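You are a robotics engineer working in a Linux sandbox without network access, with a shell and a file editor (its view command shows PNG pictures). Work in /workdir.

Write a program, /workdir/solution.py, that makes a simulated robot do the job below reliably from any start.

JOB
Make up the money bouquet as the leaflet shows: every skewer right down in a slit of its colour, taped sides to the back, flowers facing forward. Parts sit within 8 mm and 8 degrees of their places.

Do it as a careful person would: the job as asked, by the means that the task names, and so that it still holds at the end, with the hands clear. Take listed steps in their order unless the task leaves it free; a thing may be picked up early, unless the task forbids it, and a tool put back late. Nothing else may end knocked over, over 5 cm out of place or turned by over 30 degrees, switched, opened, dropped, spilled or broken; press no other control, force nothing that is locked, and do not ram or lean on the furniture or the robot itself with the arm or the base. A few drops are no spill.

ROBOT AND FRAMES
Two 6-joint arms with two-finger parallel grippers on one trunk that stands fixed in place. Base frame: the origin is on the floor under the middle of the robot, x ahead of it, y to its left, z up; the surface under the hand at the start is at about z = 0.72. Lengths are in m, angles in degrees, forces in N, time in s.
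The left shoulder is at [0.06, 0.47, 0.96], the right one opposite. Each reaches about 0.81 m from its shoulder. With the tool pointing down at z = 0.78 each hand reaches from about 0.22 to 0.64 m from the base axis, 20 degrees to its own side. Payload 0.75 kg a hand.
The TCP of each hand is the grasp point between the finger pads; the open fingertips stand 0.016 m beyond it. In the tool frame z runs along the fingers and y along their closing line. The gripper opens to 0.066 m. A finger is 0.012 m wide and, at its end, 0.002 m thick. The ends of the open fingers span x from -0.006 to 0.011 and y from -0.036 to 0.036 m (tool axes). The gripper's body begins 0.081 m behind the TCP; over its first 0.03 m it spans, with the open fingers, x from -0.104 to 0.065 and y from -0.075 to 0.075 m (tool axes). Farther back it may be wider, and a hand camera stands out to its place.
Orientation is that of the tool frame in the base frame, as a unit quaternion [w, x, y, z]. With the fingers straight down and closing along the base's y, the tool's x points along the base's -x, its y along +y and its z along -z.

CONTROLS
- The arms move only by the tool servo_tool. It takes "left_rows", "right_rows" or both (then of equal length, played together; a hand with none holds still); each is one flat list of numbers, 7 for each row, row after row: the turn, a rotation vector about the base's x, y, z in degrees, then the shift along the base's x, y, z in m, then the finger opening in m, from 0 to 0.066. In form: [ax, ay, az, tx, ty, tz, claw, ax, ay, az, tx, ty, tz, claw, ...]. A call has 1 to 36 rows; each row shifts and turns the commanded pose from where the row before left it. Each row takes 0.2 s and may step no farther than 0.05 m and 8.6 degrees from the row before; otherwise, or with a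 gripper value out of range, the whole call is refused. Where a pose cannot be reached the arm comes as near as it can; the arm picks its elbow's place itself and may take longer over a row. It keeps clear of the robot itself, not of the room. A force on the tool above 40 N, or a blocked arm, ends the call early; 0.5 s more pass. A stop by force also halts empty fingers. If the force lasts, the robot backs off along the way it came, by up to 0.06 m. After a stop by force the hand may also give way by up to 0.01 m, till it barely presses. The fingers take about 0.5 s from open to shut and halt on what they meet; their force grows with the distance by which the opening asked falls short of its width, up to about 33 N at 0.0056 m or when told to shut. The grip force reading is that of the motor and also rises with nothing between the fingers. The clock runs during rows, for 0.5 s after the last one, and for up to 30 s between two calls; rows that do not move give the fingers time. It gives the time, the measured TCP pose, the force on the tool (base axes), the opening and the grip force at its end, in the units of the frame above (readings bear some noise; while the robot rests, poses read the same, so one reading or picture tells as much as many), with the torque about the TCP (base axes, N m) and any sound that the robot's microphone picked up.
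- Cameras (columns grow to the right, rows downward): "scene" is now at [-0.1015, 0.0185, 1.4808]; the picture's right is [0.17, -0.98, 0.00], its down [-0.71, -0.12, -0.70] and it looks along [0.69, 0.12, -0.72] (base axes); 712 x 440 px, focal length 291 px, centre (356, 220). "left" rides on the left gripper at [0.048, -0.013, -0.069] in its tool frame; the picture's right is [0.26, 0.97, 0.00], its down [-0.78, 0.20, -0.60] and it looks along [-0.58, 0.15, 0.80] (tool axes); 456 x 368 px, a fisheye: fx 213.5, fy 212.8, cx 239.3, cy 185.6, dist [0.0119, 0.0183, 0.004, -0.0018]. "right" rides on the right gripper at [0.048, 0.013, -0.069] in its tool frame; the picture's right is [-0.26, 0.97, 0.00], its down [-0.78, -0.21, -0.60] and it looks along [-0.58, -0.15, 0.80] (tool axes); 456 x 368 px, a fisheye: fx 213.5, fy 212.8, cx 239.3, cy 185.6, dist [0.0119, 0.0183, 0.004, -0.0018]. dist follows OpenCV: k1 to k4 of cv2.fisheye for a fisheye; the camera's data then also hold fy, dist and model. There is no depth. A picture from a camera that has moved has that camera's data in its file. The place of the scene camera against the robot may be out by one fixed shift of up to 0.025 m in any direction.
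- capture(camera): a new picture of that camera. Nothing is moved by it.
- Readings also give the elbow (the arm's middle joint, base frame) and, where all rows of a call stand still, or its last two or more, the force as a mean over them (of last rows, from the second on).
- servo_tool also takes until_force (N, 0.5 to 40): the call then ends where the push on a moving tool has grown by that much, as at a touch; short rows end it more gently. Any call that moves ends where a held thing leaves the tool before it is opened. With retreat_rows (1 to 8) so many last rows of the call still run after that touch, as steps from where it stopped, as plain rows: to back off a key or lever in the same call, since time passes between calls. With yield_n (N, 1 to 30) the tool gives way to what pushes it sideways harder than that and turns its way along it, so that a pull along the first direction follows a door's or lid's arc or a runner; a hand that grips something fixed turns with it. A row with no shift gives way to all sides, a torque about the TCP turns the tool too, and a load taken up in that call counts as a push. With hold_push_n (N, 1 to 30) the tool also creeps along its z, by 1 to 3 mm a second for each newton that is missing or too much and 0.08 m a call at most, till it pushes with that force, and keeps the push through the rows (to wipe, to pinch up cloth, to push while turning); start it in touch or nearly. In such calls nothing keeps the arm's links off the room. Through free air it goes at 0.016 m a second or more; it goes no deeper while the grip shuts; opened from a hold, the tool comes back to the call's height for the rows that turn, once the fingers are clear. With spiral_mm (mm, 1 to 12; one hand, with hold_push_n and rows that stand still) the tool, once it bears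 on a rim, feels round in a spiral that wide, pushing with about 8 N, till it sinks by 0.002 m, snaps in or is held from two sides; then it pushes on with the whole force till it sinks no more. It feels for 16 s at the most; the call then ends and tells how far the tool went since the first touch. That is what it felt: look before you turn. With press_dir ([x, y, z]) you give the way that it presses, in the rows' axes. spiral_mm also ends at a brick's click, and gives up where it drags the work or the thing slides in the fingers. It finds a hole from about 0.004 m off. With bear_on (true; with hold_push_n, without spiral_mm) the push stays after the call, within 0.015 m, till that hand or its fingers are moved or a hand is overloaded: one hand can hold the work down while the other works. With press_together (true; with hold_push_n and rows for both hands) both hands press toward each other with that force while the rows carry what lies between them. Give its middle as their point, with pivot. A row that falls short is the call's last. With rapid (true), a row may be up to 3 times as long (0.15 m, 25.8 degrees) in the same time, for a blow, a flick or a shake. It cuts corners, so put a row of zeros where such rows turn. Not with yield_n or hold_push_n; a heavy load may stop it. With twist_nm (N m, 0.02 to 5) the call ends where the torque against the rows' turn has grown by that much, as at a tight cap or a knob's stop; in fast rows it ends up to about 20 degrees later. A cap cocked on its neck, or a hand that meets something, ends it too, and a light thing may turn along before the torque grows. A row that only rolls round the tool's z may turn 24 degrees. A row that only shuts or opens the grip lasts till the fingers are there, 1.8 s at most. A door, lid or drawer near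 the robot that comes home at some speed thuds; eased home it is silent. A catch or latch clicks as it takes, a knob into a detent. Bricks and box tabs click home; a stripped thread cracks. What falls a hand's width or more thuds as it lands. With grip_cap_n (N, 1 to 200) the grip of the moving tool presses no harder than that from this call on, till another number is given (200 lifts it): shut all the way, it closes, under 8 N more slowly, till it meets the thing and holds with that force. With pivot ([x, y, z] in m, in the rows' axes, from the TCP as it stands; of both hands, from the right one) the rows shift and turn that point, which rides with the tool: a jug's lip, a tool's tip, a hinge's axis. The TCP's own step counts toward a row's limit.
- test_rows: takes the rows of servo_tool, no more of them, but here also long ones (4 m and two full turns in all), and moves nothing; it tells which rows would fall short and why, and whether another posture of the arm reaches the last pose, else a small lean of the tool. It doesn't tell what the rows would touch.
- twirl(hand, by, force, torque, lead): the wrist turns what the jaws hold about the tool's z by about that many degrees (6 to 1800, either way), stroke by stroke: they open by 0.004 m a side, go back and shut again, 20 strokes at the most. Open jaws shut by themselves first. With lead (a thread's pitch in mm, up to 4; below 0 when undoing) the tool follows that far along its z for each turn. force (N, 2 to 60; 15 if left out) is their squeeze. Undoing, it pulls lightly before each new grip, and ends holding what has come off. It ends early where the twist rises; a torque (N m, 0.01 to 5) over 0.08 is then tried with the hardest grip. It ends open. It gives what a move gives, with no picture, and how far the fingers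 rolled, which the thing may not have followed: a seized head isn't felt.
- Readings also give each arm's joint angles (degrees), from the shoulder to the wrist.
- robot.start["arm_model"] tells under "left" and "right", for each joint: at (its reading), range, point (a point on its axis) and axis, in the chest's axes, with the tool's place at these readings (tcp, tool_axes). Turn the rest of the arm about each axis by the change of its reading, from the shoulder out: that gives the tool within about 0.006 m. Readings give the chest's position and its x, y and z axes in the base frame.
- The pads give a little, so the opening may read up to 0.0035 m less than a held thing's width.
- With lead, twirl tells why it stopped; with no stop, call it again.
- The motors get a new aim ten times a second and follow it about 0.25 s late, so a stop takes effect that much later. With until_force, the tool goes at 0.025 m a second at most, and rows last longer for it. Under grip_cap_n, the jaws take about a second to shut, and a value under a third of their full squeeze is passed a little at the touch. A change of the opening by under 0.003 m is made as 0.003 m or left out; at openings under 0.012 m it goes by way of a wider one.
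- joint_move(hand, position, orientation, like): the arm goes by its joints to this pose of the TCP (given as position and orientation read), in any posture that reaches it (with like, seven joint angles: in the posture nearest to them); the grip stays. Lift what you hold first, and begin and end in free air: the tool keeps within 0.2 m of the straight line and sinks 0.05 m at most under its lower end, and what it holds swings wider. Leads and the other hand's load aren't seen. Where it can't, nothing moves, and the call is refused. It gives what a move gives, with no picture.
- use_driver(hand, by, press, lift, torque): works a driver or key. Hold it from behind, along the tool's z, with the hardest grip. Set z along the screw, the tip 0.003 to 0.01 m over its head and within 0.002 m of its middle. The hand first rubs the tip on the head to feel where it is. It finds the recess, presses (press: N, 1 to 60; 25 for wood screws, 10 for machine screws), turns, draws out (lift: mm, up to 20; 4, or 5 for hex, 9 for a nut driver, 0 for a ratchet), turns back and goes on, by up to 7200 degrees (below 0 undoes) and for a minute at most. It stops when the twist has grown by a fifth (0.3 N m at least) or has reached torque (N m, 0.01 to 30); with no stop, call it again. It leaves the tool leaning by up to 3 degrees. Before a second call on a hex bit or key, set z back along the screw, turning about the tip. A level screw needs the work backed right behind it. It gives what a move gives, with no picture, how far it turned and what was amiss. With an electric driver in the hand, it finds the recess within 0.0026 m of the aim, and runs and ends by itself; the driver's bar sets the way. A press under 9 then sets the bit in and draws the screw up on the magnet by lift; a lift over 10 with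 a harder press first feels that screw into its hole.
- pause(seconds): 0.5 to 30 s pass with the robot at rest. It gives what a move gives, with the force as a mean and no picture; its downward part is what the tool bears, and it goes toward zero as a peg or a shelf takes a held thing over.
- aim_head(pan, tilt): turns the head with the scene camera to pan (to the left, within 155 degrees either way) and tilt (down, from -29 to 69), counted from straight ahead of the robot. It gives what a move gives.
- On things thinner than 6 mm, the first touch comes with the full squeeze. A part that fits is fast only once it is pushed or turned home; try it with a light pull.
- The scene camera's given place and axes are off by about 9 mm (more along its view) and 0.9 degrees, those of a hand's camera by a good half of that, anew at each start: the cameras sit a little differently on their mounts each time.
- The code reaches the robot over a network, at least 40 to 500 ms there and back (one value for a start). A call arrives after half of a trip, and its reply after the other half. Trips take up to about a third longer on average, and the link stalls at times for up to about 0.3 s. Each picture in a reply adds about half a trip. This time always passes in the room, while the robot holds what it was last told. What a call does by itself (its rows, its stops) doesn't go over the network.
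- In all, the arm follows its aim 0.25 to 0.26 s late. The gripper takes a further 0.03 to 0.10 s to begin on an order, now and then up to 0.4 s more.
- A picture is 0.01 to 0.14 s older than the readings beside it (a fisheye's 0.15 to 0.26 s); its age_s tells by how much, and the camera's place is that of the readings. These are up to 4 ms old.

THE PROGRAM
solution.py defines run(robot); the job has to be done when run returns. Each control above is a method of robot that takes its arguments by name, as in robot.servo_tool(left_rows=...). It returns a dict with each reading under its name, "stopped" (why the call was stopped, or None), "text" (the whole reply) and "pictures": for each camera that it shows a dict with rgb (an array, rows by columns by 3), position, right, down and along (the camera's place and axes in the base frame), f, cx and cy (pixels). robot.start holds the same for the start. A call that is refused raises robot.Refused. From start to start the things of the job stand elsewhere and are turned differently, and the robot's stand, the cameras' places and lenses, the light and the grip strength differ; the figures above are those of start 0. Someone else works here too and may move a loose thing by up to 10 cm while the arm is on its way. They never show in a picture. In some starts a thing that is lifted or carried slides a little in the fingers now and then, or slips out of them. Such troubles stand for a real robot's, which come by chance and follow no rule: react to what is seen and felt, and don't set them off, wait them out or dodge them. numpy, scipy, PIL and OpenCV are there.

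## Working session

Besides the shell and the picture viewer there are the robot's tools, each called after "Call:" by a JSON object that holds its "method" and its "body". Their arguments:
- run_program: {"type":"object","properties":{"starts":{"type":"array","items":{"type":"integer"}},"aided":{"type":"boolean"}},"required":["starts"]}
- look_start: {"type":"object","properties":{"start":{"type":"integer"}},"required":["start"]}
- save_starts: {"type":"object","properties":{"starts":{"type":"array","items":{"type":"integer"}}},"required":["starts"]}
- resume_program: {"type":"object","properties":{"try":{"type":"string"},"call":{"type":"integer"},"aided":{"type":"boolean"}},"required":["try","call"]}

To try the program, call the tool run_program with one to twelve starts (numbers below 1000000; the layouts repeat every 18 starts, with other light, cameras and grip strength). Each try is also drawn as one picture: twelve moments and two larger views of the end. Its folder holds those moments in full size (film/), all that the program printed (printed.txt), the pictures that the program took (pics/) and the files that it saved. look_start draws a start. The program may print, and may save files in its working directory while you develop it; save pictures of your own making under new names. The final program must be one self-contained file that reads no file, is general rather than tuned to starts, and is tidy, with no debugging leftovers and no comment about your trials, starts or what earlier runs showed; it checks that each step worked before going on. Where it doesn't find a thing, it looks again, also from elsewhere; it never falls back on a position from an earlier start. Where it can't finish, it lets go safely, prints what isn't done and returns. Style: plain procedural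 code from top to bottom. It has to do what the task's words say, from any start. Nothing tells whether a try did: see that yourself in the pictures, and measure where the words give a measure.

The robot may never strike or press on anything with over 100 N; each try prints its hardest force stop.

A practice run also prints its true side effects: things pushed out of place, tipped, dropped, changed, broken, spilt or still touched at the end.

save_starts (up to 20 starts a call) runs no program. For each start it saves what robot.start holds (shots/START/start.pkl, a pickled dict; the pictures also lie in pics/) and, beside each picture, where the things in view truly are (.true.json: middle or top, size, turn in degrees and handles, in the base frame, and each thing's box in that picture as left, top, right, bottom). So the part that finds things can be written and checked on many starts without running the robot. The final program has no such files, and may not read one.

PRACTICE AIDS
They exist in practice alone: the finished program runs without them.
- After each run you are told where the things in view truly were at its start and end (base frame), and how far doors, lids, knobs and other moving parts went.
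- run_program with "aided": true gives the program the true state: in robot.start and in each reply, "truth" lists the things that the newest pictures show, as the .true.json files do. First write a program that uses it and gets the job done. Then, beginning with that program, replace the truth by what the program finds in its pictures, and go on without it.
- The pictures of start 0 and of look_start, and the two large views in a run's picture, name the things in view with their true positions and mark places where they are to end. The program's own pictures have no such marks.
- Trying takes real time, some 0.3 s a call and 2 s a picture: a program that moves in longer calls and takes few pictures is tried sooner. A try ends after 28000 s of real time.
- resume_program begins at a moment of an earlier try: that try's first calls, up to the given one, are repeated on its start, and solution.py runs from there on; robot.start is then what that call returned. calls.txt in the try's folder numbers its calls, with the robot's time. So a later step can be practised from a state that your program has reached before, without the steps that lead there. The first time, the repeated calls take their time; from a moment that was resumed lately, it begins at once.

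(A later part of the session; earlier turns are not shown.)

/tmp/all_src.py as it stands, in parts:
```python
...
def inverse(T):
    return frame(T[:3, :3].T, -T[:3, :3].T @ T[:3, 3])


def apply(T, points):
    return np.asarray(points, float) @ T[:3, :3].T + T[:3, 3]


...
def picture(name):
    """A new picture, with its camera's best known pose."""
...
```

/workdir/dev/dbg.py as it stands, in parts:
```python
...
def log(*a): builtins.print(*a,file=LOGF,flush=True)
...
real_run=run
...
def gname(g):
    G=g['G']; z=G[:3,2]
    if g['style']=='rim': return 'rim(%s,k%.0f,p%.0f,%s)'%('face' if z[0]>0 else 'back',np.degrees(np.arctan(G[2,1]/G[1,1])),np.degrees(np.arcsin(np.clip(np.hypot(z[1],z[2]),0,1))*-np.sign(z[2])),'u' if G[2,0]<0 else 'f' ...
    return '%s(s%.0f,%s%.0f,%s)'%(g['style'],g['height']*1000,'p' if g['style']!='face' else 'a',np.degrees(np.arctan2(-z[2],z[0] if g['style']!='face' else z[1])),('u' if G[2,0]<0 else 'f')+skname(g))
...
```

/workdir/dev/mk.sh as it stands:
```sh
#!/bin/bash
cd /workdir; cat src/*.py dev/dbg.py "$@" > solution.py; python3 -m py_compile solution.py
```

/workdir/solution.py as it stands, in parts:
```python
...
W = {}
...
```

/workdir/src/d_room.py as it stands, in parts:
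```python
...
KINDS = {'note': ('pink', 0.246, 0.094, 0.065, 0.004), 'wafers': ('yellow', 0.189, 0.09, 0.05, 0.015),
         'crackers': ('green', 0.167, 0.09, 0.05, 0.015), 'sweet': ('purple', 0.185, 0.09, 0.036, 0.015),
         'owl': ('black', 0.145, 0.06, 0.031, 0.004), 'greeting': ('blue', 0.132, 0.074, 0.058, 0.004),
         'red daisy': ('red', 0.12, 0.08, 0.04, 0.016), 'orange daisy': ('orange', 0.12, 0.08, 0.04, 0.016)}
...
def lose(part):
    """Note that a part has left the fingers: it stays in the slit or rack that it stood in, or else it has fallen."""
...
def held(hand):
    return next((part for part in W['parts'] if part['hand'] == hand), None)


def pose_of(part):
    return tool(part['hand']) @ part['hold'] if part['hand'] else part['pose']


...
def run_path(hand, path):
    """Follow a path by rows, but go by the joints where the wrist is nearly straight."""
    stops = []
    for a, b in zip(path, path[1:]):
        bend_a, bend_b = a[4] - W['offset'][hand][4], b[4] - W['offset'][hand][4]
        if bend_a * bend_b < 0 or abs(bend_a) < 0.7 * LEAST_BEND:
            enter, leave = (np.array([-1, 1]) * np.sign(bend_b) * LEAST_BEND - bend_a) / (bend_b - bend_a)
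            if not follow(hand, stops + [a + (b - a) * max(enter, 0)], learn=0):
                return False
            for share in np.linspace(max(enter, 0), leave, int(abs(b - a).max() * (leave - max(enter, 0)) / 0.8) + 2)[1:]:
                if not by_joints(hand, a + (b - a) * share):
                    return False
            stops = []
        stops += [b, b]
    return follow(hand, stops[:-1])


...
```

```bash
cd /workdir && cat dev/dbg.py && cat dev/bad.py && cat dev/keep.sh && df -h . | tail -1
```

```text
# ---- development wrappers
import builtins, pickle, time, copy
np.set_printoptions(precision=1, suppress=True, linewidth=200)
LAST={}; T0=time.time(); LIMIT=1e9
LOGF=open('log.txt','w'); REC=[]
def log(*a): builtins.print(*a,file=LOGF,flush=True)
def print(*a): log('!!',*a,'t',W['reply']['time'],'pic',npic()-1,'call',LAST.get('calls'))
def npic(): return sum(r[0]=='pic' for r in REC)
class Enough(Exception): pass
_follow=follow
def follow(hand,path,step=0.03,**o):
    b=joints(hand); ok=_follow(hand,path,step,**o); r=W['reply']
    REC.append(('move',hand,b,path[-1],W['command'][hand],W['motors'][hand],W['way'][hand].copy(),W['offset'][hand].copy(),r[hand+'_force'],r[hand+'_torque'],ok))
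    T=forward(hand,path[-1])
    if W.get('verbose',0) or not ok: log('  mv',hand[0],'t',r['time'],'to',T[:3,3]*1000,'err',(tool(hand)[:3,3]-T[:3,3])*1000,np.degrees(rotvec(tool(hand)[:3,:3]@T[:3,:3].T)),'F',r[hand+'_force'],'w',r[hand+'_opening'],'' if ok else 'STOP')
    return ok
_picture=picture
def picture(name):
    p=_picture(name); p['index']=npic()
    REC.append(('pic',name,p['camera'].copy(),{h:tool(h) for h in HANDS},dict(claws={h:W['reply'][h+'_opening'] for h in HANDS},motors={h:W['motors'][h].copy() for h in HANDS},truth=LAST.get('truth'),parts=copy.deepcopy(W.get('parts')),plate=W.get('plate'),time=W['reply']['time'],call=LAST['calls'])))
    return p
def dump(): pickle.dump((REC,{k:v for k,v in W.items() if k not in('robot','reply','grasps')}),open('rec.pkl','wb'))
class Spy:
    def __init__(s,r): s.r=r; s.start=r.start; s.Refused=r.Refused
    def call(s,k,a):
        if time.time()-T0>LIMIT: raise Enough()
        try: return getattr(s.r,k)(**a)
        except s.Refused as e: log('REFUSED',k,str(e)[:300]); raise
    def __getattr__(s,k):
        def f(**a):
            r=s.call(k,a); LAST['calls']=LAST.get('calls',0)+1
            if k=='capture':
                LAST['truth']=r.get('truth')
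                for t in LAST['truth'] or []:
                    if t['name'].startswith('wrapped'): LAST.setdefault('foot',t['centre'])
            if r.get('sound'): log('SOUND',r.get('time'),r['sound'],'call',LAST['calls'])
            if r.get('stopped') or any('out of reach' in x for x in r): log('STOPPED',r.get('time'),k,r.get('stopped'),[r[x] for x in r if 'out of reach' in x],'call',LAST['calls'])
            return r
        return f
real_run=run
def run(robot):
    try: experiment(Spy(robot))
    except Enough: log('time limit')
    except Exception:
        import traceback; log(traceback.format_exc())
    finally: checkpoint('end'); dump()
NAMES={'banknote':'note','yellow w':'wafers','green cr':'crackers','purple sweet on':'sweet','black ow':'owl','blue gre':'greeting','red silk':'red daisy','orange s':'orange daisy'}
def kind_of(t): return next((v for k,v in NAMES.items() if t['name'].startswith(k) and 'carton' not in t['name']),None)
def frame_off():
    f=LAST.get('foot'); return W['plate'][:3,3]-(f[0]-0.049,f[1],0.797) if f is not None else np.zeros(3)
def middle(kind): _,L,b,w,th=KINDS[kind]; return np.array((0.0012-th/2,0,L/2))
def nearest_truth(part):
    tr=[t for t in (LAST.get('truth') or []) if kind_of(t)==part['kind']]; c=apply(pose_of(part),middle(part['kind']))
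    return min(tr,key=lambda t:norm(t['centre']-c),default=None)
def vs_truth(part):
    t=nearest_truth(part); T=pose_of(part)
    if not t: return 'no truth'
    return 'true-est %s tilt %d/%.0f yaw %d'%((t['centre']+frame_off()-apply(T,middle(part['kind'])))*1000,t['tilt'],np.degrees(np.arccos(T[2,2])),t['yaw'])
def true_in_slit(part,slit):
    t=nearest_truth(part)
    return 'TRUE %s tilt %d/%.0f'%((apply(inverse(slit_frame(slit)),t['centre']+frame_off())-middle(part['kind']))*1000,t['tilt'],np.degrees(np.arccos(slit_frame(slit)[2,2]))) if t else ''
def gname(g):
    G=g['G']; z=G[:3,2]
    if g['style']=='rim': return 'rim(%s,k%.0f,p%.0f,%s)'%('face' if z[0]>0 else 'back',np.degrees(np.arctan(G[2,1]/G[1,1])),np.degrees(np.arcsin(np.clip(np.hypot(z[1],z[2]),0,1))*-np.sign(z[2])),'u' if G[2,0]<0 else 'f')
    return '%s(s%.0f,%s%.0f,%s)'%(g['style'],g['height']*1000,'p' if g['style']!='face' else 'a',np.degrees(np.arctan2(-z[2],z[0] if g['style']!='face' else z[1])),('u' if G[2,0]<0 else 'f')+skname(g))
def skname(g): return '' if 'skew' not in g or g.get('real') else '<%.0f,%.0f>'%tuple(np.degrees(rotvec(g['skew'][:3,:3]))[[0,2]])
def checkpoint(tag=''):
    n=LAST.get('calls',0); REC.append(('check',n,copy.deepcopy({k:v for k,v in W.items() if k not in('robot','reply','grasps')}),copy.deepcopy(LAST.get('foot')))); log('CHECK',n,tag,'t',W['reply']['time'],'real %.0f cpu %.0f'%(time.time()-T0,time.process_time()),'pic',npic())
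def wrap(name,after=None,before=None):
    f=globals()[name]
    def g(*a,**k):
        if before: before(*a,**k)
        r=f(*a,**k)
        if after: after(r,*a,**k)
        return r
    globals()[name]=g
wrap('find_stick',lambda r,pic,T,kind,span,reach,swing: REC.append(('find',pic['index'],pic['camera'].copy(),T.copy(),kind,span,reach,swing,r)) or FITS.append('' if r else '%dx'%pic['index']))
FITS=[]
def after_fit(r,kind,T,s,*a):
    d=gap(T,r[0]); LAST['fit']='rot %s tip %s sd %.1f %.1f %s'%(np.degrees(d[:2]),d[3:]*1000,r[1]*1000,r[2]*1000,''.join(str(len(ways)) for _,ways in s))
wrap('fit_stick',after_fit)
def fresh_fit(*a,**k): FITS.clear(); LAST['fit']=''; LAST['p0']=npic()
wrap('examine',lambda r,part,hand,*a,**k: log('  examine',hand[0],r,'pic %d-%d'%(LAST['p0'],npic()-1),*filter(None,FITS),LAST['fit'],vs_truth(part)),fresh_fit)
wrap('glance',lambda r,part,hand,*a,**k: log('  glance',hand[0],r,'pic',npic()-1,LAST['fit'],vs_truth(part)),fresh_fit)
wrap('seen_depth',lambda r,part,hand,eyes: log('  depth',hand[0],r and round(r*1000,1),'pic',npic()-1,LAST['fit'],true_in_slit(part,part['slit'])),fresh_fit)
wrap('grip',lambda r,hand,o,**k: o<0.001 and not k and log('  grip',hand[0],r,W['reply'][hand+'_gripper_force']))
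TIPS=[]
wrap('tip_in',lambda r,slit,part: TIPS.append(r*1000))
wrap('peck',lambda r,part,slit,aim: log('  enter',r,*[t-np.r_[aim,0]*1000 for t in TIPS],'call',LAST['calls']),lambda *a: TIPS.clear())
wrap('gone_in',lambda r,part,slit: log('  in_mouth',r,'call',LAST['calls'],true_in_slit(part,slit) if by_body(part['grasp']) and part['sunk'] else ''))
GL=[]
wrap('follow',lambda r,hand,*a,**k: held(hand) and GL.append(pose_of(held(hand))[:3,3]))
wrap('slide',lambda r,part,mouth,goal: log('  slide to %.0f:'%(goal*1000),*['%.0f'%(apply(inverse(mouth),p)[2]*1000) for p in GL],'aside',apply(inverse(mouth),pose_of(part)[:3,3])[:2]*1000),lambda *a: GL.clear())
wrap('step_aside',None,lambda hand: log('  step_aside',hand[0],'call',LAST['calls']))
wrap('home_in',lambda r,hand,*a,**k: norm(r)>0.002 and log('  home',hand[0],r*1000))
wrap('best_pick',lambda r,part,slit: log(' PICK',part['kind'],r and (r[1],round(float(r[0]),1),' > '.join(map(gname,r[2])))))
wrap('pass_on',None,lambda part,takes: log(' PASS',part['hand'][0],gname(as_held(part)),'>',gname(takes),'call',LAST['calls']))
wrap('put_in',None,lambda part,slit: log(' PUT',part['hand'][0],gname(as_held(part)),'call',LAST['calls']))
wrap('take',None,lambda part,hand,grasp,lightly=False: lightly and log(' PRESS',hand[0],gname(grasp),'call',LAST['calls']))
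wrap('find_in_hand',lambda r,part: log('  find_in_hand',r,vs_truth(part)))
wrap('loose_parts',lambda r,pics,kind: log('  loose',kind,len(pics),*['%.2f %s'%(q,(apply(T,(0,0,0.1))-W['plate'][:3,3])*1000) for q,T in r[:2]],'pic',npic()-1))
wrap('settle_pose',lambda r,pics,kind,T: log('  settle',r is not None and ('down' if r[2,0]>0 else 'UP','roll %.0f body %.2f'%(np.degrees(np.arcsin(r[2,1])),body_match(kind,r,pics,True)),vs_truth(dict(kind=kind,hand=None,pose=r)))))
wrap('add_part',lambda r,kind,T,sunk: log('  add',kind,(T[:3,3]-W['plate'][:3,3])*1000))
wrap('survey',lambda r,p: log('racks',*[np.r_[apply(inverse(W['plate']),T[:3,3])-h,apply(inverse(W['plate']),T[:3,3])+h][[0,1,3,4]]*1000 for T,h in W['racks']]),lambda p: log('plate',W['plate'][:3,3]*1000,'off',frame_off()*1000,len(p),'offsets',*[np.degrees(W['offset'][h]) for h in HANDS]))
wrap('fill',lambda r,slit: log('SLIT',slit,'done' if r else 'FAILED'),lambda slit: checkpoint('slit %d'%slit))
_by=by_joints
def by_joints(hand,q):
    b=joints(hand); t=W['reply']['time']; ok=_by(hand,q)
    if not ok or abs(joints(hand)-q).max()>0.04: log('  jm',hand[0],ok,'%.1fs'%(W['reply']['time']-t),np.degrees(q-b),'err',np.degrees(joints(hand)-q),W['reply']['stopped'])
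    return ok
"""bad.py RUN [width]: only the slits with something unusual"""
import sys,subprocess,re
out=subprocess.run(['python3','/workdir/dev/sum.py',sys.argv[1],'0','11',sys.argv[2] if len(sys.argv)>2 else '420'],capture_output=True,text=True).stdout
for l in out.splitlines():
    if l.startswith('==') or re.search(r'!\[(?!! the bouquet)|STOP|E-|M-|PRESS|SND|time|Trace| x',l): print(l)
#!/bin/bash
cd /workdir; for r in runs/$1*; do n=$(basename $r); mkdir -p keep/$n; cp -n $r/pics/*.png $r/pics/*.json keep/$n/ 2>/dev/null; done; du -sh keep
/dev/vda        252G  3.4G   78G   5% /
```

```bash
cd /workdir && cat > dev/y6.py <<'EOF'
LIMIT=6500
DROP={}
_play=play
def play(hand,commands,claw=None,rest=1,**o):
    part=held(hand)
    if part and not part['sunk'] and 'rows' in DROP and len(commands)>2:
        if DROP['rows']<len(commands):
            n=max(DROP.pop('rows'),1); _play(hand,commands[:n],claw,0,**o)
            T=inverse(W['plate'])@pose_of(part); log('DROP',part['kind'],gname(part['grasp']),'tip',T[:3,3]*1000,'top',apply(T,(0,0,KINDS[part['kind']][1]))*1000)
            _play(hand,[],0.04,6); lose(part)
        DROP['rows']-=len(commands)
    return _play(hand,commands,claw,rest,**o)
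_fill=fill
RNG=[]; SEEN=set()
def fill(slit):
    if not RNG: RNG.append(np.random.default_rng(int(W['plate'][0,3]*1e7))); RNG.append(RNG[0].choice(12,2,replace=False))
    DROP.clear()
    if slit in RNG[1] and slit not in SEEN: DROP['rows']=int(RNG[0].uniform(3,55))
    SEEN.add(slit)
    return _fill(slit)
def experiment(robot):
    real_run(robot)
    picture('scene')
EOF
sed -i 's|(leave - max(enter, 0)) / 0.8) + 2)|(leave - max(enter, 0)) / 0.45) + 2)|' src/d_room.py && grep -n "0.45) + 2" src/d_room.py && bash dev/mk.sh dev/y6.py
```

```text
242:            for share in np.linspace(max(enter, 0), leave, int(abs(b - a).max() * (leave - max(enter, 0)) / 0.45) + 2)[1:]:
```

Call:
{"method": "run_program", "body": {"starts": [61,62,63,64,65,66,67,68,69,70,71,78], "aided": true}}

```text
start 61: the program ran to its end; ended at 4174 s after 2053 calls; force stops 0; side effects: mb cloud on the floor; picture: runs/039_start61/film.png
truly, at the start (base frame, m): banknote on a skewer middle [0.392, 0.205, 0.849], turned -90.0 degrees; banknote on a skewer middle [0.452, 0.25, 0.849], turned -90.0 degrees; banknote on a skewer middle [0.512, 0.205, 0.849], turned -90.0 degrees; banknote on a skewer middle [0.572, 0.25, 0.849], turned -90.0 degrees; banknote on a skewer middle [0.632, 0.205, 0.849], turned -90.0 degrees; yellow wafers on a skewer middle [0.628, -0.255, 0.82], turned -90.0 degrees; green crackers on a skewer middle [0.588, -0.33, 0.809], turned -90.0 degrees; purple sweet on a skewer middle [0.548, -0.255, 0.818], turned -90.0 degrees; blue greeting on a skewer middle [0.514, -0.33, 0.792], turned -90.0 degrees; black owl on a skewer middle [0.474, -0.255, 0.798], turned -90.0 degrees; red silk daisy middle [0.443, 0.011, 0.728], turned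 -178.0 degrees; orange silk daisy middle [0.695, -0.213, 0.728], turned -29.0 degrees; yellow wafer carton middle [0.38, 0.775, 0.764], turned -90.0 degrees; green cracker carton middle [0.46, 0.775, 0.764], turned -90.0 degrees; green cracker carton middle [0.46, 0.858, 0.764], turned -90.0 degrees; purple sweet carton middle [0.37, 0.62, 0.755], turned -90.0 degrees
truly, at the end (base frame, m): banknote on a skewer middle [0.592, -0.029, 0.885], turned -91.0 degrees; banknote on a skewer middle [0.584, 0.016, 0.881], turned -87.0 degrees; banknote on a skewer middle [0.583, -0.076, 0.881], turned -94.0 degrees; banknote on a skewer middle [0.575, 0.058, 0.872], turned -84.0 degrees; banknote on a skewer middle [0.573, -0.119, 0.872], turned -98.0 degrees; yellow wafers on a skewer middle [0.531, -0.031, 0.859], turned -91.0 degrees; green crackers on a skewer middle [0.531, 0.027, 0.843], turned -90.0 degrees; purple sweet on a skewer middle [0.531, -0.088, 0.852], turned -91.0 degrees; blue greeting on a skewer middle [0.509, -0.968, 0.002], turned -4.0 degrees; black owl on a skewer middle [0.501, -0.056, 0.833], turned -86.0 degrees; red silk daisy middle [0.503, 0.026, 0.816], turned -102.0 degrees; orange silk daisy middle [0.502, -0.085, 0.815], turned -79.0 degrees; purple sweet carton middle [0.37, 0.48, 0.755], turned -90.0 degrees; pink thank-you topper middle [0.476, 0.406, 0.78], turned -90.0 degrees; purple sweet carton middle [0.37, 0.41, 0.755], turned -90.0 degrees; purple sweet carton middle [0.37, 0.55, 0.755], turned -90.0 degrees

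start 62: the program ran to its end; ended at 9032 s after 4155 calls; force stops 7, the hardest at 54 N; side effects: mb foot tipped; mb foot broken; picture: runs/039_start62/film.png
truly, at the start (base frame, m): banknote on a skewer middle [0.292, 0.305, 0.849], turned -90.0 degrees; banknote on a skewer middle [0.352, 0.35, 0.849], turned -90.0 degrees; banknote on a skewer middle [0.412, 0.305, 0.849], turned -90.0 degrees; banknote on a skewer middle [0.472, 0.35, 0.849], turned -90.0 degrees; banknote on a skewer middle [0.532, 0.305, 0.849], turned -90.0 degrees; yellow wafers on a skewer middle [0.527, -0.155, 0.82], turned -90.0 degrees; green crackers on a skewer middle [0.488, -0.23, 0.809], turned -90.0 degrees; purple sweet on a skewer middle [0.447, -0.155, 0.818], turned -90.0 degrees; blue greeting on a skewer middle [0.414, -0.23, 0.792], turned -90.0 degrees; black owl on a skewer middle [0.374, -0.155, 0.798], turned -90.0 degrees; red silk daisy middle [0.298, -0.048, 0.725], turned -130.0 degrees; orange silk daisy middle [0.305, -0.054, 0.728], turned 109.0 degrees; wrapped foot with marked slits middle [0.485, 0.07, 0.868], turned -90.0 degrees; pink thank-you topper middle [0.376, 0.506, 0.78], turned -90.0 degrees; bouquet leaflet middle [0.736, 0.07, 1.069], turned -90.0 degrees; purple sweet carton middle [0.27, 0.51, 0.755], turned -90.0 degrees
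truly, at the end (base frame, m): banknote on a skewer middle [0.581, 0.046, 0.755], turned -123.0 degrees; banknote on a skewer middle [0.59, -0.029, 0.749], turned -126.0 degrees; banknote on a skewer middle [0.465, 0.221, 0.767], turned -11.0 degrees; banknote on a skewer middle [0.486, 0.142, 0.793], turned -72.0 degrees; banknote on a skewer middle [0.546, -0.012, 0.729], turned -159.0 degrees; yellow wafers on a skewer middle [0.527, -0.157, 0.82], turned -90.0 degrees; green crackers on a skewer middle [0.488, -0.231, 0.809], turned -90.0 degrees; purple sweet on a skewer middle [0.447, -0.156, 0.818], turned -90.0 degrees; blue greeting on a skewer middle [0.414, -0.23, 0.792], turned -90.0 degrees; black owl on a skewer middle [0.374, -0.155, 0.798], turned -90.0 degrees; red silk daisy middle [0.294, -0.051, 0.728], turned -143.0 degrees; orange silk daisy middle [0.323, -0.058, 0.733], turned -129.0 degrees; wrapped foot with marked slits middle [0.61, 0.152, 0.926], turned 87.0 degrees; bouquet leaflet middle [0.754, 0.069, 1.069], turned -90.0 degrees; pink thank-you topper middle [0.376, 0.506, 0.78], turned -90.0 degrees; small round tier middle [0.52, 0.535, 0.762], turned -90.0 degrees

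start 63: the program ran to its end; ended at 3046 s after 1370 calls; force stops 0; side effects: none; picture: runs/039_start63/film.png
truly, at the start (base frame, m): banknote on a skewer middle [0.292, 0.305, 0.849], turned -90.0 degrees; banknote on a skewer middle [0.352, 0.35, 0.849], turned -90.0 degrees; banknote on a skewer middle [0.412, 0.305, 0.849], turned -90.0 degrees; banknote on a skewer middle [0.472, 0.35, 0.849], turned -90.0 degrees; banknote on a skewer middle [0.532, 0.305, 0.849], turned -90.0 degrees; yellow wafers on a skewer middle [0.527, -0.155, 0.82], turned -90.0 degrees; green crackers on a skewer middle [0.488, -0.23, 0.809], turned -90.0 degrees; purple sweet on a skewer middle [0.447, -0.155, 0.818], turned -90.0 degrees; blue greeting on a skewer middle [0.414, -0.23, 0.792], turned -90.0 degrees; black owl on a skewer middle [0.374, -0.155, 0.798], turned -90.0 degrees; red silk daisy middle [0.387, -0.243, 0.762], turned 176.0 degrees; orange silk daisy middle [0.292, 0.122, 0.728], turned 168.0 degrees; wrapped foot with marked slits middle [0.485, 0.07, 0.868], turned -90.0 degrees; pink thank-you topper middle [0.376, 0.506, 0.78], turned -90.0 degrees; bouquet leaflet middle [0.736, 0.07, 1.069], turned -90.0 degrees; purple sweet carton middle [0.27, 0.51, 0.755], turned -90.0 degrees
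truly, at the end (base frame, m): banknote on a skewer middle [0.492, 0.072, 0.885], turned -90.0 degrees; banknote on a skewer middle [0.484, 0.117, 0.881], turned -87.0 degrees; banknote on a skewer middle [0.484, 0.025, 0.881], turned -93.0 degrees; banknote on a skewer middle [0.475, 0.159, 0.872], turned -83.0 degrees; banknote on a skewer middle [0.475, -0.018, 0.872], turned -97.0 degrees; yellow wafers on a skewer middle [0.431, 0.069, 0.859], turned -90.0 degrees; green crackers on a skewer middle [0.431, 0.127, 0.843], turned -90.0 degrees; purple sweet on a skewer middle [0.43, 0.012, 0.852], turned -90.0 degrees; blue greeting on a skewer middle [0.403, 0.087, 0.828], turned -92.0 degrees; black owl on a skewer middle [0.402, 0.044, 0.833], turned -86.0 degrees; red silk daisy middle [0.387, -0.243, 0.762], turned 176.0 degrees; orange silk daisy middle [0.403, 0.015, 0.815], turned -78.0 degrees; pink thank-you topper middle [0.376, 0.506, 0.78], turned -90.0 degrees; purple sweet carton middle [0.27, 0.51, 0.755], turned -90.0 degrees; purple sweet carton middle [0.27, 0.58, 0.755], turned -90.0 degrees; purple sweet carton middle [0.27, 0.65, 0.755], turned -90.0 degrees

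start 64: the program ran to its end; ended at 2642 s after 1383 calls; force stops 0; side effects: none; picture: runs/039_start64/film.png
truly, at the start (base frame, m): banknote on a skewer middle [0.342, 0.155, 0.849], turned -90.0 degrees; banknote on a skewer middle [0.402, 0.2, 0.849], turned -90.0 degrees; banknote on a skewer middle [0.462, 0.155, 0.849], turned -90.0 degrees; banknote on a skewer middle [0.522, 0.2, 0.849], turned -90.0 degrees; banknote on a skewer middle [0.582, 0.155, 0.849], turned -90.0 degrees; yellow wafers on a skewer middle [0.577, -0.305, 0.82], turned -90.0 degrees; green crackers on a skewer middle [0.538, -0.38, 0.809], turned -90.0 degrees; purple sweet on a skewer middle [0.497, -0.305, 0.818], turned -90.0 degrees; blue greeting on a skewer middle [0.464, -0.38, 0.792], turned -90.0 degrees; black owl on a skewer middle [0.424, -0.305, 0.798], turned -90.0 degrees; red silk daisy middle [0.29, -0.244, 0.728], turned -30.0 degrees; orange silk daisy middle [0.378, 0.027, 0.728], turned -179.0 degrees; wrapped foot with marked slits middle [0.535, -0.08, 0.868], turned -90.0 degrees; pink thank-you topper middle [0.426, 0.356, 0.78], turned -90.0 degrees; purple sweet carton middle [0.32, 0.36, 0.755], turned -90.0 degrees
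truly, at the end (base frame, m): banknote on a skewer middle [0.542, -0.08, 0.885], turned -90.0 degrees; banknote on a skewer middle [0.534, -0.034, 0.881], turned -87.0 degrees; banknote on a skewer middle [0.534, -0.126, 0.881], turned -93.0 degrees; banknote on a skewer middle [0.524, 0.009, 0.872], turned -83.0 degrees; banknote on a skewer middle [0.524, -0.168, 0.872], turned -97.0 degrees; yellow wafers on a skewer middle [0.481, -0.079, 0.859], turned -90.0 degrees; green crackers on a skewer middle [0.481, -0.023, 0.843], turned -90.0 degrees; purple sweet on a skewer middle [0.481, -0.138, 0.852], turned -90.0 degrees; blue greeting on a skewer middle [0.453, -0.063, 0.828], turned -92.0 degrees; black owl on a skewer middle [0.451, -0.107, 0.833], turned -86.0 degrees; red silk daisy middle [0.453, -0.025, 0.816], turned -101.0 degrees; orange silk daisy middle [0.452, -0.137, 0.817], turned -78.0 degrees; pink thank-you topper middle [0.426, 0.356, 0.78], turned -90.0 degrees; purple sweet carton middle [0.32, 0.43, 0.755], turned -90.0 degrees; purple sweet carton middle [0.32, 0.5, 0.755], turned -90.0 degrees; purple sweet carton middle [0.32, 0.36, 0.755], turned -90.0 degrees

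start 65: the program ran to its end; ended at 2806 s after 1360 calls; force stops 0; side effects: none; picture: runs/039_start65/film.png
truly, at the start (base frame, m): banknote on a skewer middle [0.392, 0.155, 0.849], turned -90.0 degrees; banknote on a skewer middle [0.452, 0.2, 0.849], turned -90.0 degrees; banknote on a skewer middle [0.512, 0.155, 0.849], turned -90.0 degrees; banknote on a skewer middle [0.572, 0.2, 0.849], turned -90.0 degrees; banknote on a skewer middle [0.632, 0.155, 0.849], turned -90.0 degrees; yellow wafers on a skewer middle [0.627, -0.305, 0.82], turned -90.0 degrees; green crackers on a skewer middle [0.588, -0.38, 0.809], turned -90.0 degrees; purple sweet on a skewer middle [0.547, -0.305, 0.818], turned -90.0 degrees; blue greeting on a skewer middle [0.514, -0.38, 0.792], turned -90.0 degrees; black owl on a skewer middle [0.474, -0.305, 0.798], turned -90.0 degrees; red silk daisy middle [0.358, -0.244, 0.728], turned -169.0 degrees; orange silk daisy middle [0.39, -0.082, 0.728], turned 145.0 degrees; yellow wafer carton middle [0.38, 0.725, 0.764], turned -90.0 degrees; green cracker carton middle [0.46, 0.725, 0.764], turned -90.0 degrees; purple sweet carton middle [0.37, 0.57, 0.755], turned -90.0 degrees; wrapped foot with marked slits middle [0.585, -0.08, 0.868], turned -90.0 degrees
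truly, at the end (base frame, m): banknote on a skewer middle [0.592, -0.08, 0.885], turned -90.0 degrees; banknote on a skewer middle [0.584, -0.033, 0.881], turned -87.0 degrees; banknote on a skewer middle [0.584, -0.125, 0.881], turned -93.0 degrees; banknote on a skewer middle [0.575, 0.009, 0.872], turned -83.0 degrees; banknote on a skewer middle [0.575, -0.168, 0.872], turned -97.0 degrees; yellow wafers on a skewer middle [0.531, -0.081, 0.859], turned -90.0 degrees; green crackers on a skewer middle [0.531, -0.023, 0.843], turned -90.0 degrees; purple sweet on a skewer middle [0.531, -0.138, 0.852], turned -90.0 degrees; blue greeting on a skewer middle [0.503, -0.063, 0.828], turned -92.0 degrees; black owl on a skewer middle [0.502, -0.106, 0.833], turned -85.0 degrees; red silk daisy middle [0.503, -0.024, 0.816], turned -101.0 degrees; orange silk daisy middle [0.503, -0.135, 0.815], turned -78.0 degrees; purple sweet carton middle [0.37, 0.5, 0.755], turned -90.0 degrees; purple sweet carton middle [0.37, 0.43, 0.755], turned -90.0 degrees; purple sweet carton middle [0.37, 0.57, 0.755], turned -90.0 degrees; pink thank-you topper middle [0.476, 0.356, 0.78], turned -90.0 degrees

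start 66: the program ran to its end; ended at 3653 s after 1742 calls; force stops 0; side effects: none; picture: runs/039_start66/film.png
truly, at the start (base frame, m): banknote on a skewer middle [0.292, 0.255, 0.849], turned -90.0 degrees; banknote on a skewer middle [0.352, 0.3, 0.849], turned -90.0 degrees; banknote on a skewer middle [0.412, 0.255, 0.849], turned -90.0 degrees; banknote on a skewer middle [0.472, 0.3, 0.849], turned -90.0 degrees; banknote on a skewer middle [0.532, 0.255, 0.849], turned -90.0 degrees; yellow wafers on a skewer middle [0.527, -0.205, 0.82], turned -90.0 degrees; green crackers on a skewer middle [0.488, -0.28, 0.809], turned -90.0 degrees; purple sweet on a skewer middle [0.447, -0.205, 0.818], turned -90.0 degrees; blue greeting on a skewer middle [0.414, -0.28, 0.792], turned -90.0 degrees; black owl on a skewer middle [0.374, -0.205, 0.798], turned -90.0 degrees; red silk daisy middle [0.293, 0.009, 0.728], turned -118.0 degrees; orange silk daisy middle [0.298, -0.066, 0.728], turned -99.0 degrees; wrapped foot with marked slits middle [0.485, 0.02, 0.868], turned -90.0 degrees; pink thank-you topper middle [0.376, 0.456, 0.78], turned -90.0 degrees; purple sweet carton middle [0.27, 0.46, 0.755], turned -90.0 degrees; bouquet leaflet middle [0.743, 0.019, 1.069], turned -90.0 degrees
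truly, at the end (base frame, m): banknote on a skewer middle [0.492, 0.022, 0.885], turned -90.0 degrees; banknote on a skewer middle [0.483, 0.067, 0.881], turned -86.0 degrees; banknote on a skewer middle [0.484, -0.025, 0.881], turned -93.0 degrees; banknote on a skewer middle [0.474, 0.109, 0.872], turned -83.0 degrees; banknote on a skewer middle [0.474, -0.068, 0.872], turned -97.0 degrees; yellow wafers on a skewer middle [0.431, 0.02, 0.859], turned -90.0 degrees; green crackers on a skewer middle [0.431, 0.077, 0.843], turned -89.0 degrees; purple sweet on a skewer middle [0.431, -0.038, 0.852], turned -90.0 degrees; blue greeting on a skewer middle [0.403, 0.037, 0.828], turned -92.0 degrees; black owl on a skewer middle [0.401, -0.007, 0.833], turned -85.0 degrees; red silk daisy middle [0.308, 0.104, 0.728], turned 23.0 degrees; orange silk daisy middle [0.363, 0.019, 0.738], turned 172.0 degrees; pink thank-you topper middle [0.376, 0.456, 0.78], turned -90.0 degrees; purple sweet carton middle [0.27, 0.46, 0.755], turned -90.0 degrees; purple sweet carton middle [0.27, 0.53, 0.755], turned -90.0 degrees; purple sweet carton middle [0.27, 0.6, 0.755], turned -90.0 degrees

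start 67: the program ran to its end; ended at 4179 s after 1874 calls; force stops 2, the hardest at 50 N; side effects: mb wafer on the floor; picture: runs/039_start67/film.png
truly, at the start (base frame, m): banknote on a skewer middle [0.292, 0.255, 0.849], turned -90.0 degrees; banknote on a skewer middle [0.352, 0.3, 0.849], turned -90.0 degrees; banknote on a skewer middle [0.412, 0.255, 0.849], turned -90.0 degrees; banknote on a skewer middle [0.472, 0.3, 0.849], turned -90.0 degrees; banknote on a skewer middle [0.532, 0.255, 0.849], turned -90.0 degrees; yellow wafers on a skewer middle [0.527, -0.205, 0.82], turned -90.0 degrees; green crackers on a skewer middle [0.488, -0.28, 0.809], turned -90.0 degrees; purple sweet on a skewer middle [0.447, -0.205, 0.818], turned -90.0 degrees; blue greeting on a skewer middle [0.415, -0.28, 0.792], turned -90.0 degrees; black owl on a skewer middle [0.374, -0.205, 0.798], turned -90.0 degrees; red silk daisy middle [0.293, -0.092, 0.728], turned -179.0 degrees; orange silk daisy middle [0.365, -0.302, 0.751], turned 116.0 degrees; wrapped foot with marked slits middle [0.485, 0.02, 0.868], turned -90.0 degrees; pink thank-you topper middle [0.376, 0.456, 0.78], turned -90.0 degrees; purple sweet carton middle [0.27, 0.46, 0.755], turned -90.0 degrees; bouquet leaflet middle [0.736, 0.02, 1.069], turned -90.0 degrees
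truly, at the end (base frame, m): banknote on a skewer middle [0.492, 0.019, 0.885], turned -91.0 degrees; banknote on a skewer middle [0.484, 0.065, 0.881], turned -87.0 degrees; banknote on a skewer middle [0.483, -0.027, 0.881], turned -94.0 degrees; banknote on a skewer middle [0.475, 0.108, 0.872], turned -83.0 degrees; banknote on a skewer middle [0.473, -0.069, 0.872], turned -98.0 degrees; yellow wafers on a skewer middle [0.65, -0.303, 0.002], turned -41.0 degrees; green crackers on a skewer middle [0.432, 0.077, 0.843], turned -90.0 degrees; purple sweet on a skewer middle [0.447, -0.206, 0.818], turned -90.0 degrees; blue greeting on a skewer middle [0.403, 0.036, 0.828], turned -93.0 degrees; black owl on a skewer middle [0.401, -0.007, 0.833], turned -86.0 degrees; red silk daisy middle [0.403, 0.075, 0.816], turned -102.0 degrees; orange silk daisy middle [0.402, -0.036, 0.815], turned -78.0 degrees; pink thank-you topper middle [0.376, 0.456, 0.78], turned -90.0 degrees; purple sweet carton middle [0.27, 0.46, 0.755], turned -90.0 degrees; purple sweet carton middle [0.27, 0.53, 0.755], turned -90.0 degrees; purple sweet carton middle [0.27, 0.6, 0.755], turned -90.0 degrees

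start 68: the program ran to its end; ended at 3015 s after 1488 calls; force stops 0; side effects: none; picture: runs/039_start68/film.png
truly, at the start (base frame, m): banknote on a skewer middle [0.292, 0.105, 0.849], turned -90.0 degrees; banknote on a skewer middle [0.352, 0.15, 0.849], turned -90.0 degrees; banknote on a skewer middle [0.412, 0.105, 0.849], turned -90.0 degrees; banknote on a skewer middle [0.472, 0.15, 0.849], turned -90.0 degrees; banknote on a skewer middle [0.532, 0.105, 0.849], turned -90.0 degrees; yellow wafers on a skewer middle [0.527, -0.355, 0.82], turned -90.0 degrees; green crackers on a skewer middle [0.488, -0.43, 0.809], turned -90.0 degrees; purple sweet on a skewer middle [0.447, -0.355, 0.818], turned -90.0 degrees; blue greeting on a skewer middle [0.414, -0.43, 0.792], turned -90.0 degrees; black owl on a skewer middle [0.374, -0.355, 0.798], turned -90.0 degrees; red silk daisy middle [0.313, -0.285, 0.728], turned -118.0 degrees; orange silk daisy middle [0.262, -0.183, 0.728], turned 55.0 degrees; wrapped foot with marked slits middle [0.485, -0.13, 0.868], turned -90.0 degrees; pink thank-you topper middle [0.376, 0.306, 0.78], turned -90.0 degrees; purple sweet carton middle [0.27, 0.31, 0.755], turned -90.0 degrees; purple sweet carton middle [0.27, 0.38, 0.755], turned -90.0 degrees
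truly, at the end (base frame, m): banknote on a skewer middle [0.492, -0.132, 0.885], turned -91.0 degrees; banknote on a skewer middle [0.484, -0.085, 0.881], turned -87.0 degrees; banknote on a skewer middle [0.483, -0.177, 0.881], turned -94.0 degrees; banknote on a skewer middle [0.475, -0.042, 0.872], turned -84.0 degrees; banknote on a skewer middle [0.473, -0.219, 0.872], turned -98.0 degrees; yellow wafers on a skewer middle [0.431, -0.131, 0.859], turned -91.0 degrees; green crackers on a skewer middle [0.431, -0.073, 0.843], turned -90.0 degrees; purple sweet on a skewer middle [0.43, -0.188, 0.852], turned -91.0 degrees; blue greeting on a skewer middle [0.403, -0.113, 0.828], turned -93.0 degrees; black owl on a skewer middle [0.401, -0.157, 0.833], turned -86.0 degrees; red silk daisy middle [0.403, -0.074, 0.816], turned -102.0 degrees; orange silk daisy middle [0.402, -0.185, 0.815], turned -79.0 degrees; purple sweet carton middle [0.27, 0.45, 0.755], turned -90.0 degrees; pink thank-you topper middle [0.376, 0.306, 0.78], turned -90.0 degrees; purple sweet carton middle [0.27, 0.52, 0.755], turned -90.0 degrees; purple sweet carton middle [0.27, 0.38, 0.755], turned -90.0 degrees

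start 69: the program ran to its end; ended at 2737 s after 1241 calls; force stops 0; side effects: none; picture: runs/039_start69/film.png
truly, at the start (base frame, m): banknote on a skewer middle [0.292, 0.155, 0.849], turned -90.0 degrees; banknote on a skewer middle [0.352, 0.2, 0.849], turned -90.0 degrees; banknote on a skewer middle [0.412, 0.155, 0.849], turned -90.0 degrees; banknote on a skewer middle [0.472, 0.2, 0.849], turned -90.0 degrees; banknote on a skewer middle [0.532, 0.155, 0.849], turned -90.0 degrees; yellow wafers on a skewer middle [0.527, -0.305, 0.82], turned -90.0 degrees; green crackers on a skewer middle [0.488, -0.38, 0.809], turned -90.0 degrees; purple sweet on a skewer middle [0.447, -0.305, 0.818], turned -90.0 degrees; blue greeting on a skewer middle [0.414, -0.38, 0.792], turned -90.0 degrees; black owl on a skewer middle [0.374, -0.305, 0.798], turned -90.0 degrees; red silk daisy middle [0.282, -0.197, 0.728], turned 164.0 degrees; orange silk daisy middle [0.309, 0.056, 0.728], turned -71.0 degrees; wrapped foot with marked slits middle [0.485, -0.08, 0.868], turned -90.0 degrees; pink thank-you topper middle [0.376, 0.356, 0.78], turned -90.0 degrees; purple sweet carton middle [0.27, 0.36, 0.755], turned -90.0 degrees; bouquet leaflet middle [0.736, -0.08, 1.069], turned -90.0 degrees
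truly, at the end (base frame, m): banknote on a skewer middle [0.492, -0.081, 0.885], turned -90.0 degrees; banknote on a skewer middle [0.484, -0.035, 0.881], turned -87.0 degrees; banknote on a skewer middle [0.483, -0.127, 0.881], turned -94.0 degrees; banknote on a skewer middle [0.475, 0.008, 0.872], turned -83.0 degrees; banknote on a skewer middle [0.474, -0.169, 0.872], turned -98.0 degrees; yellow wafers on a skewer middle [0.431, -0.081, 0.859], turned -90.0 degrees; green crackers on a skewer middle [0.432, -0.023, 0.843], turned -90.0 degrees; purple sweet on a skewer middle [0.432, -0.139, 0.852], turned -91.0 degrees; blue greeting on a skewer middle [0.403, -0.064, 0.828], turned -92.0 degrees; black owl on a skewer middle [0.401, -0.107, 0.833], turned -86.0 degrees; red silk daisy middle [0.403, -0.025, 0.816], turned -102.0 degrees; orange silk daisy middle [0.402, -0.136, 0.815], turned -78.0 degrees; pink thank-you topper middle [0.376, 0.356, 0.78], turned -90.0 degrees; purple sweet carton middle [0.27, 0.43, 0.755], turned -90.0 degrees; purple sweet carton middle [0.27, 0.5, 0.755], turned -90.0 degrees; purple sweet carton middle [0.27, 0.36, 0.755], turned -90.0 degrees

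start 70: the program ran to its end; ended at 3237 s after 1435 calls; force stops 0; side effects: none; picture: runs/039_start70/film.png
truly, at the start (base frame, m): banknote on a skewer middle [0.342, 0.255, 0.849], turned -90.0 degrees; banknote on a skewer middle [0.402, 0.3, 0.849], turned -90.0 degrees; banknote on a skewer middle [0.462, 0.255, 0.849], turned -90.0 degrees; banknote on a skewer middle [0.522, 0.3, 0.849], turned -90.0 degrees; banknote on a skewer middle [0.582, 0.255, 0.849], turned -90.0 degrees; yellow wafers on a skewer middle [0.577, -0.205, 0.82], turned -90.0 degrees; green crackers on a skewer middle [0.538, -0.28, 0.809], turned -90.0 degrees; purple sweet on a skewer middle [0.497, -0.205, 0.818], turned -90.0 degrees; blue greeting on a skewer middle [0.464, -0.28, 0.792], turned -90.0 degrees; black owl on a skewer middle [0.424, -0.205, 0.798], turned -90.0 degrees; red silk daisy middle [0.639, -0.331, 0.728], turned 161.0 degrees; orange silk daisy middle [0.299, -0.156, 0.728], turned 88.0 degrees; wrapped foot with marked slits middle [0.535, 0.02, 0.868], turned -90.0 degrees
truly, at the end (base frame, m): banknote on a skewer middle [0.542, 0.02, 0.885], turned -90.0 degrees; banknote on a skewer middle [0.534, 0.067, 0.881], turned -87.0 degrees; banknote on a skewer middle [0.534, -0.025, 0.881], turned -93.0 degrees; banknote on a skewer middle [0.525, 0.109, 0.872], turned -83.0 degrees; banknote on a skewer middle [0.525, -0.068, 0.872], turned -97.0 degrees; yellow wafers on a skewer middle [0.481, 0.019, 0.859], turned -90.0 degrees; green crackers on a skewer middle [0.48, 0.077, 0.843], turned -90.0 degrees; purple sweet on a skewer middle [0.48, -0.038, 0.852], turned -90.0 degrees; blue greeting on a skewer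 middle [0.453, 0.037, 0.828], turned -92.0 degrees; black owl on a skewer middle [0.452, -0.006, 0.833], turned -85.0 degrees; red silk daisy middle [0.453, 0.076, 0.816], turned -101.0 degrees; orange silk daisy middle [0.453, -0.035, 0.815], turned -78.0 degrees; pink thank-you topper middle [0.426, 0.456, 0.78], turned -90.0 degrees; purple sweet carton middle [0.32, 0.46, 0.755], turned -90.0 degrees; purple sweet carton middle [0.32, 0.53, 0.755], turned -90.0 degrees; purple sweet carton middle [0.32, 0.6, 0.755], turned -90.0 degrees

start 71: the program ran to its end; ended at 3249 s after 1462 calls; force stops 0; side effects: none; picture: runs/039_start71/film.png
truly, at the start (base frame, m): banknote on a skewer middle [0.292, 0.105, 0.849], turned -90.0 degrees; banknote on a skewer middle [0.352, 0.15, 0.849], turned -90.0 degrees; banknote on a skewer middle [0.412, 0.105, 0.849], turned -90.0 degrees; banknote on a skewer middle [0.472, 0.15, 0.849], turned -90.0 degrees; banknote on a skewer middle [0.532, 0.105, 0.849], turned -90.0 degrees; yellow wafers on a skewer middle [0.527, -0.355, 0.82], turned -90.0 degrees; green crackers on a skewer middle [0.488, -0.43, 0.809], turned -90.0 degrees; purple sweet on a skewer middle [0.447, -0.355, 0.818], turned -90.0 degrees; blue greeting on a skewer middle [0.414, -0.43, 0.792], turned -90.0 degrees; black owl on a skewer middle [0.374, -0.355, 0.798], turned -90.0 degrees; red silk daisy middle [0.293, -0.385, 0.762], turned 124.0 degrees; orange silk daisy middle [0.301, -0.269, 0.728], turned 102.0 degrees; wrapped foot with marked slits middle [0.485, -0.13, 0.868], turned -90.0 degrees; pink thank-you topper middle [0.376, 0.306, 0.78], turned -90.0 degrees; purple sweet carton middle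 [0.27, 0.31, 0.755], turned -90.0 degrees; bouquet leaflet middle [0.736, -0.13, 1.069], turned -90.0 degrees
truly, at the end (base frame, m): banknote on a skewer middle [0.492, -0.128, 0.885], turned -90.0 degrees; banknote on a skewer middle [0.484, -0.083, 0.881], turned -87.0 degrees; banknote on a skewer middle [0.484, -0.175, 0.881], turned -93.0 degrees; banknote on a skewer middle [0.475, -0.041, 0.872], turned -83.0 degrees; banknote on a skewer middle [0.475, -0.218, 0.872], turned -97.0 degrees; yellow wafers on a skewer middle [0.431, -0.131, 0.859], turned -90.0 degrees; green crackers on a skewer middle [0.43, -0.073, 0.843], turned -90.0 degrees; purple sweet on a skewer middle [0.431, -0.188, 0.852], turned -90.0 degrees; blue greeting on a skewer middle [0.403, -0.113, 0.828], turned -92.0 degrees; black owl on a skewer middle [0.402, -0.156, 0.833], turned -85.0 degrees; red silk daisy middle [0.403, -0.074, 0.816], turned -101.0 degrees; orange silk daisy middle [0.403, -0.185, 0.815], turned -78.0 degrees; pink thank-you topper middle [0.376, 0.306, 0.78], turned -90.0 degrees; purple sweet carton middle [0.27, 0.45, 0.755], turned -90.0 degrees; purple sweet carton middle [0.27, 0.52, 0.755], turned -90.0 degrees; purple sweet carton middle [0.27, 0.38, 0.755], turned -90.0 degrees

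start 78: the program ran to its end; ended at 5672 s after 2506 calls; force stops 0; side effects: mb red on the floor; picture: runs/039_start78/film.png
truly, at the start (base frame, m): banknote on a skewer middle [0.342, 0.155, 0.849], turned -90.0 degrees; banknote on a skewer middle [0.402, 0.2, 0.849], turned -90.0 degrees; banknote on a skewer middle [0.462, 0.155, 0.849], turned -90.0 degrees; banknote on a skewer middle [0.522, 0.2, 0.849], turned -90.0 degrees; banknote on a skewer middle [0.582, 0.155, 0.849], turned -90.0 degrees; yellow wafers on a skewer middle [0.577, -0.305, 0.82], turned -90.0 degrees; green crackers on a skewer middle [0.538, -0.38, 0.809], turned -90.0 degrees; purple sweet on a skewer middle [0.497, -0.305, 0.818], turned -90.0 degrees; blue greeting on a skewer middle [0.464, -0.38, 0.792], turned -90.0 degrees; black owl on a skewer middle [0.424, -0.305, 0.798], turned -90.0 degrees; orange silk daisy middle [0.336, -0.019, 0.728], turned 38.0 degrees; wrapped foot with marked slits middle [0.535, -0.08, 0.868], turned -90.0 degrees; pink thank-you topper middle [0.426, 0.356, 0.78], turned -90.0 degrees; purple sweet carton middle [0.32, 0.36, 0.755], turned -90.0 degrees; bouquet leaflet middle [0.787, -0.088, 1.069], turned -91.0 degrees
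truly, at the end (base frame, m): banknote on a skewer middle [0.542, -0.079, 0.885], turned -90.0 degrees; banknote on a skewer middle [0.533, -0.033, 0.881], turned -87.0 degrees; banknote on a skewer middle [0.533, -0.125, 0.881], turned -93.0 degrees; banknote on a skewer middle [0.524, 0.009, 0.872], turned -83.0 degrees; banknote on a skewer middle [0.524, -0.168, 0.872], turned -97.0 degrees; yellow wafers on a skewer middle [0.481, -0.081, 0.859], turned -90.0 degrees; green crackers on a skewer middle [0.481, -0.023, 0.843], turned -90.0 degrees; purple sweet on a skewer middle [0.482, -0.138, 0.852], turned -90.0 degrees; blue greeting on a skewer middle [0.452, -0.063, 0.828], turned -92.0 degrees; black owl on a skewer middle [0.451, -0.106, 0.833], turned -86.0 degrees; red silk daisy middle [0.575, -0.798, 0.008], turned 179.0 degrees; orange silk daisy middle [0.452, -0.135, 0.815], turned -78.0 degrees; pink thank-you topper middle [0.426, 0.356, 0.78], turned -90.0 degrees; purple sweet carton middle [0.32, 0.43, 0.755], turned -90.0 degrees; purple sweet carton middle [0.32, 0.5, 0.755], turned -90.0 degrees; purple sweet carton middle [0.32, 0.36, 0.755], turned -90.0 degrees
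```

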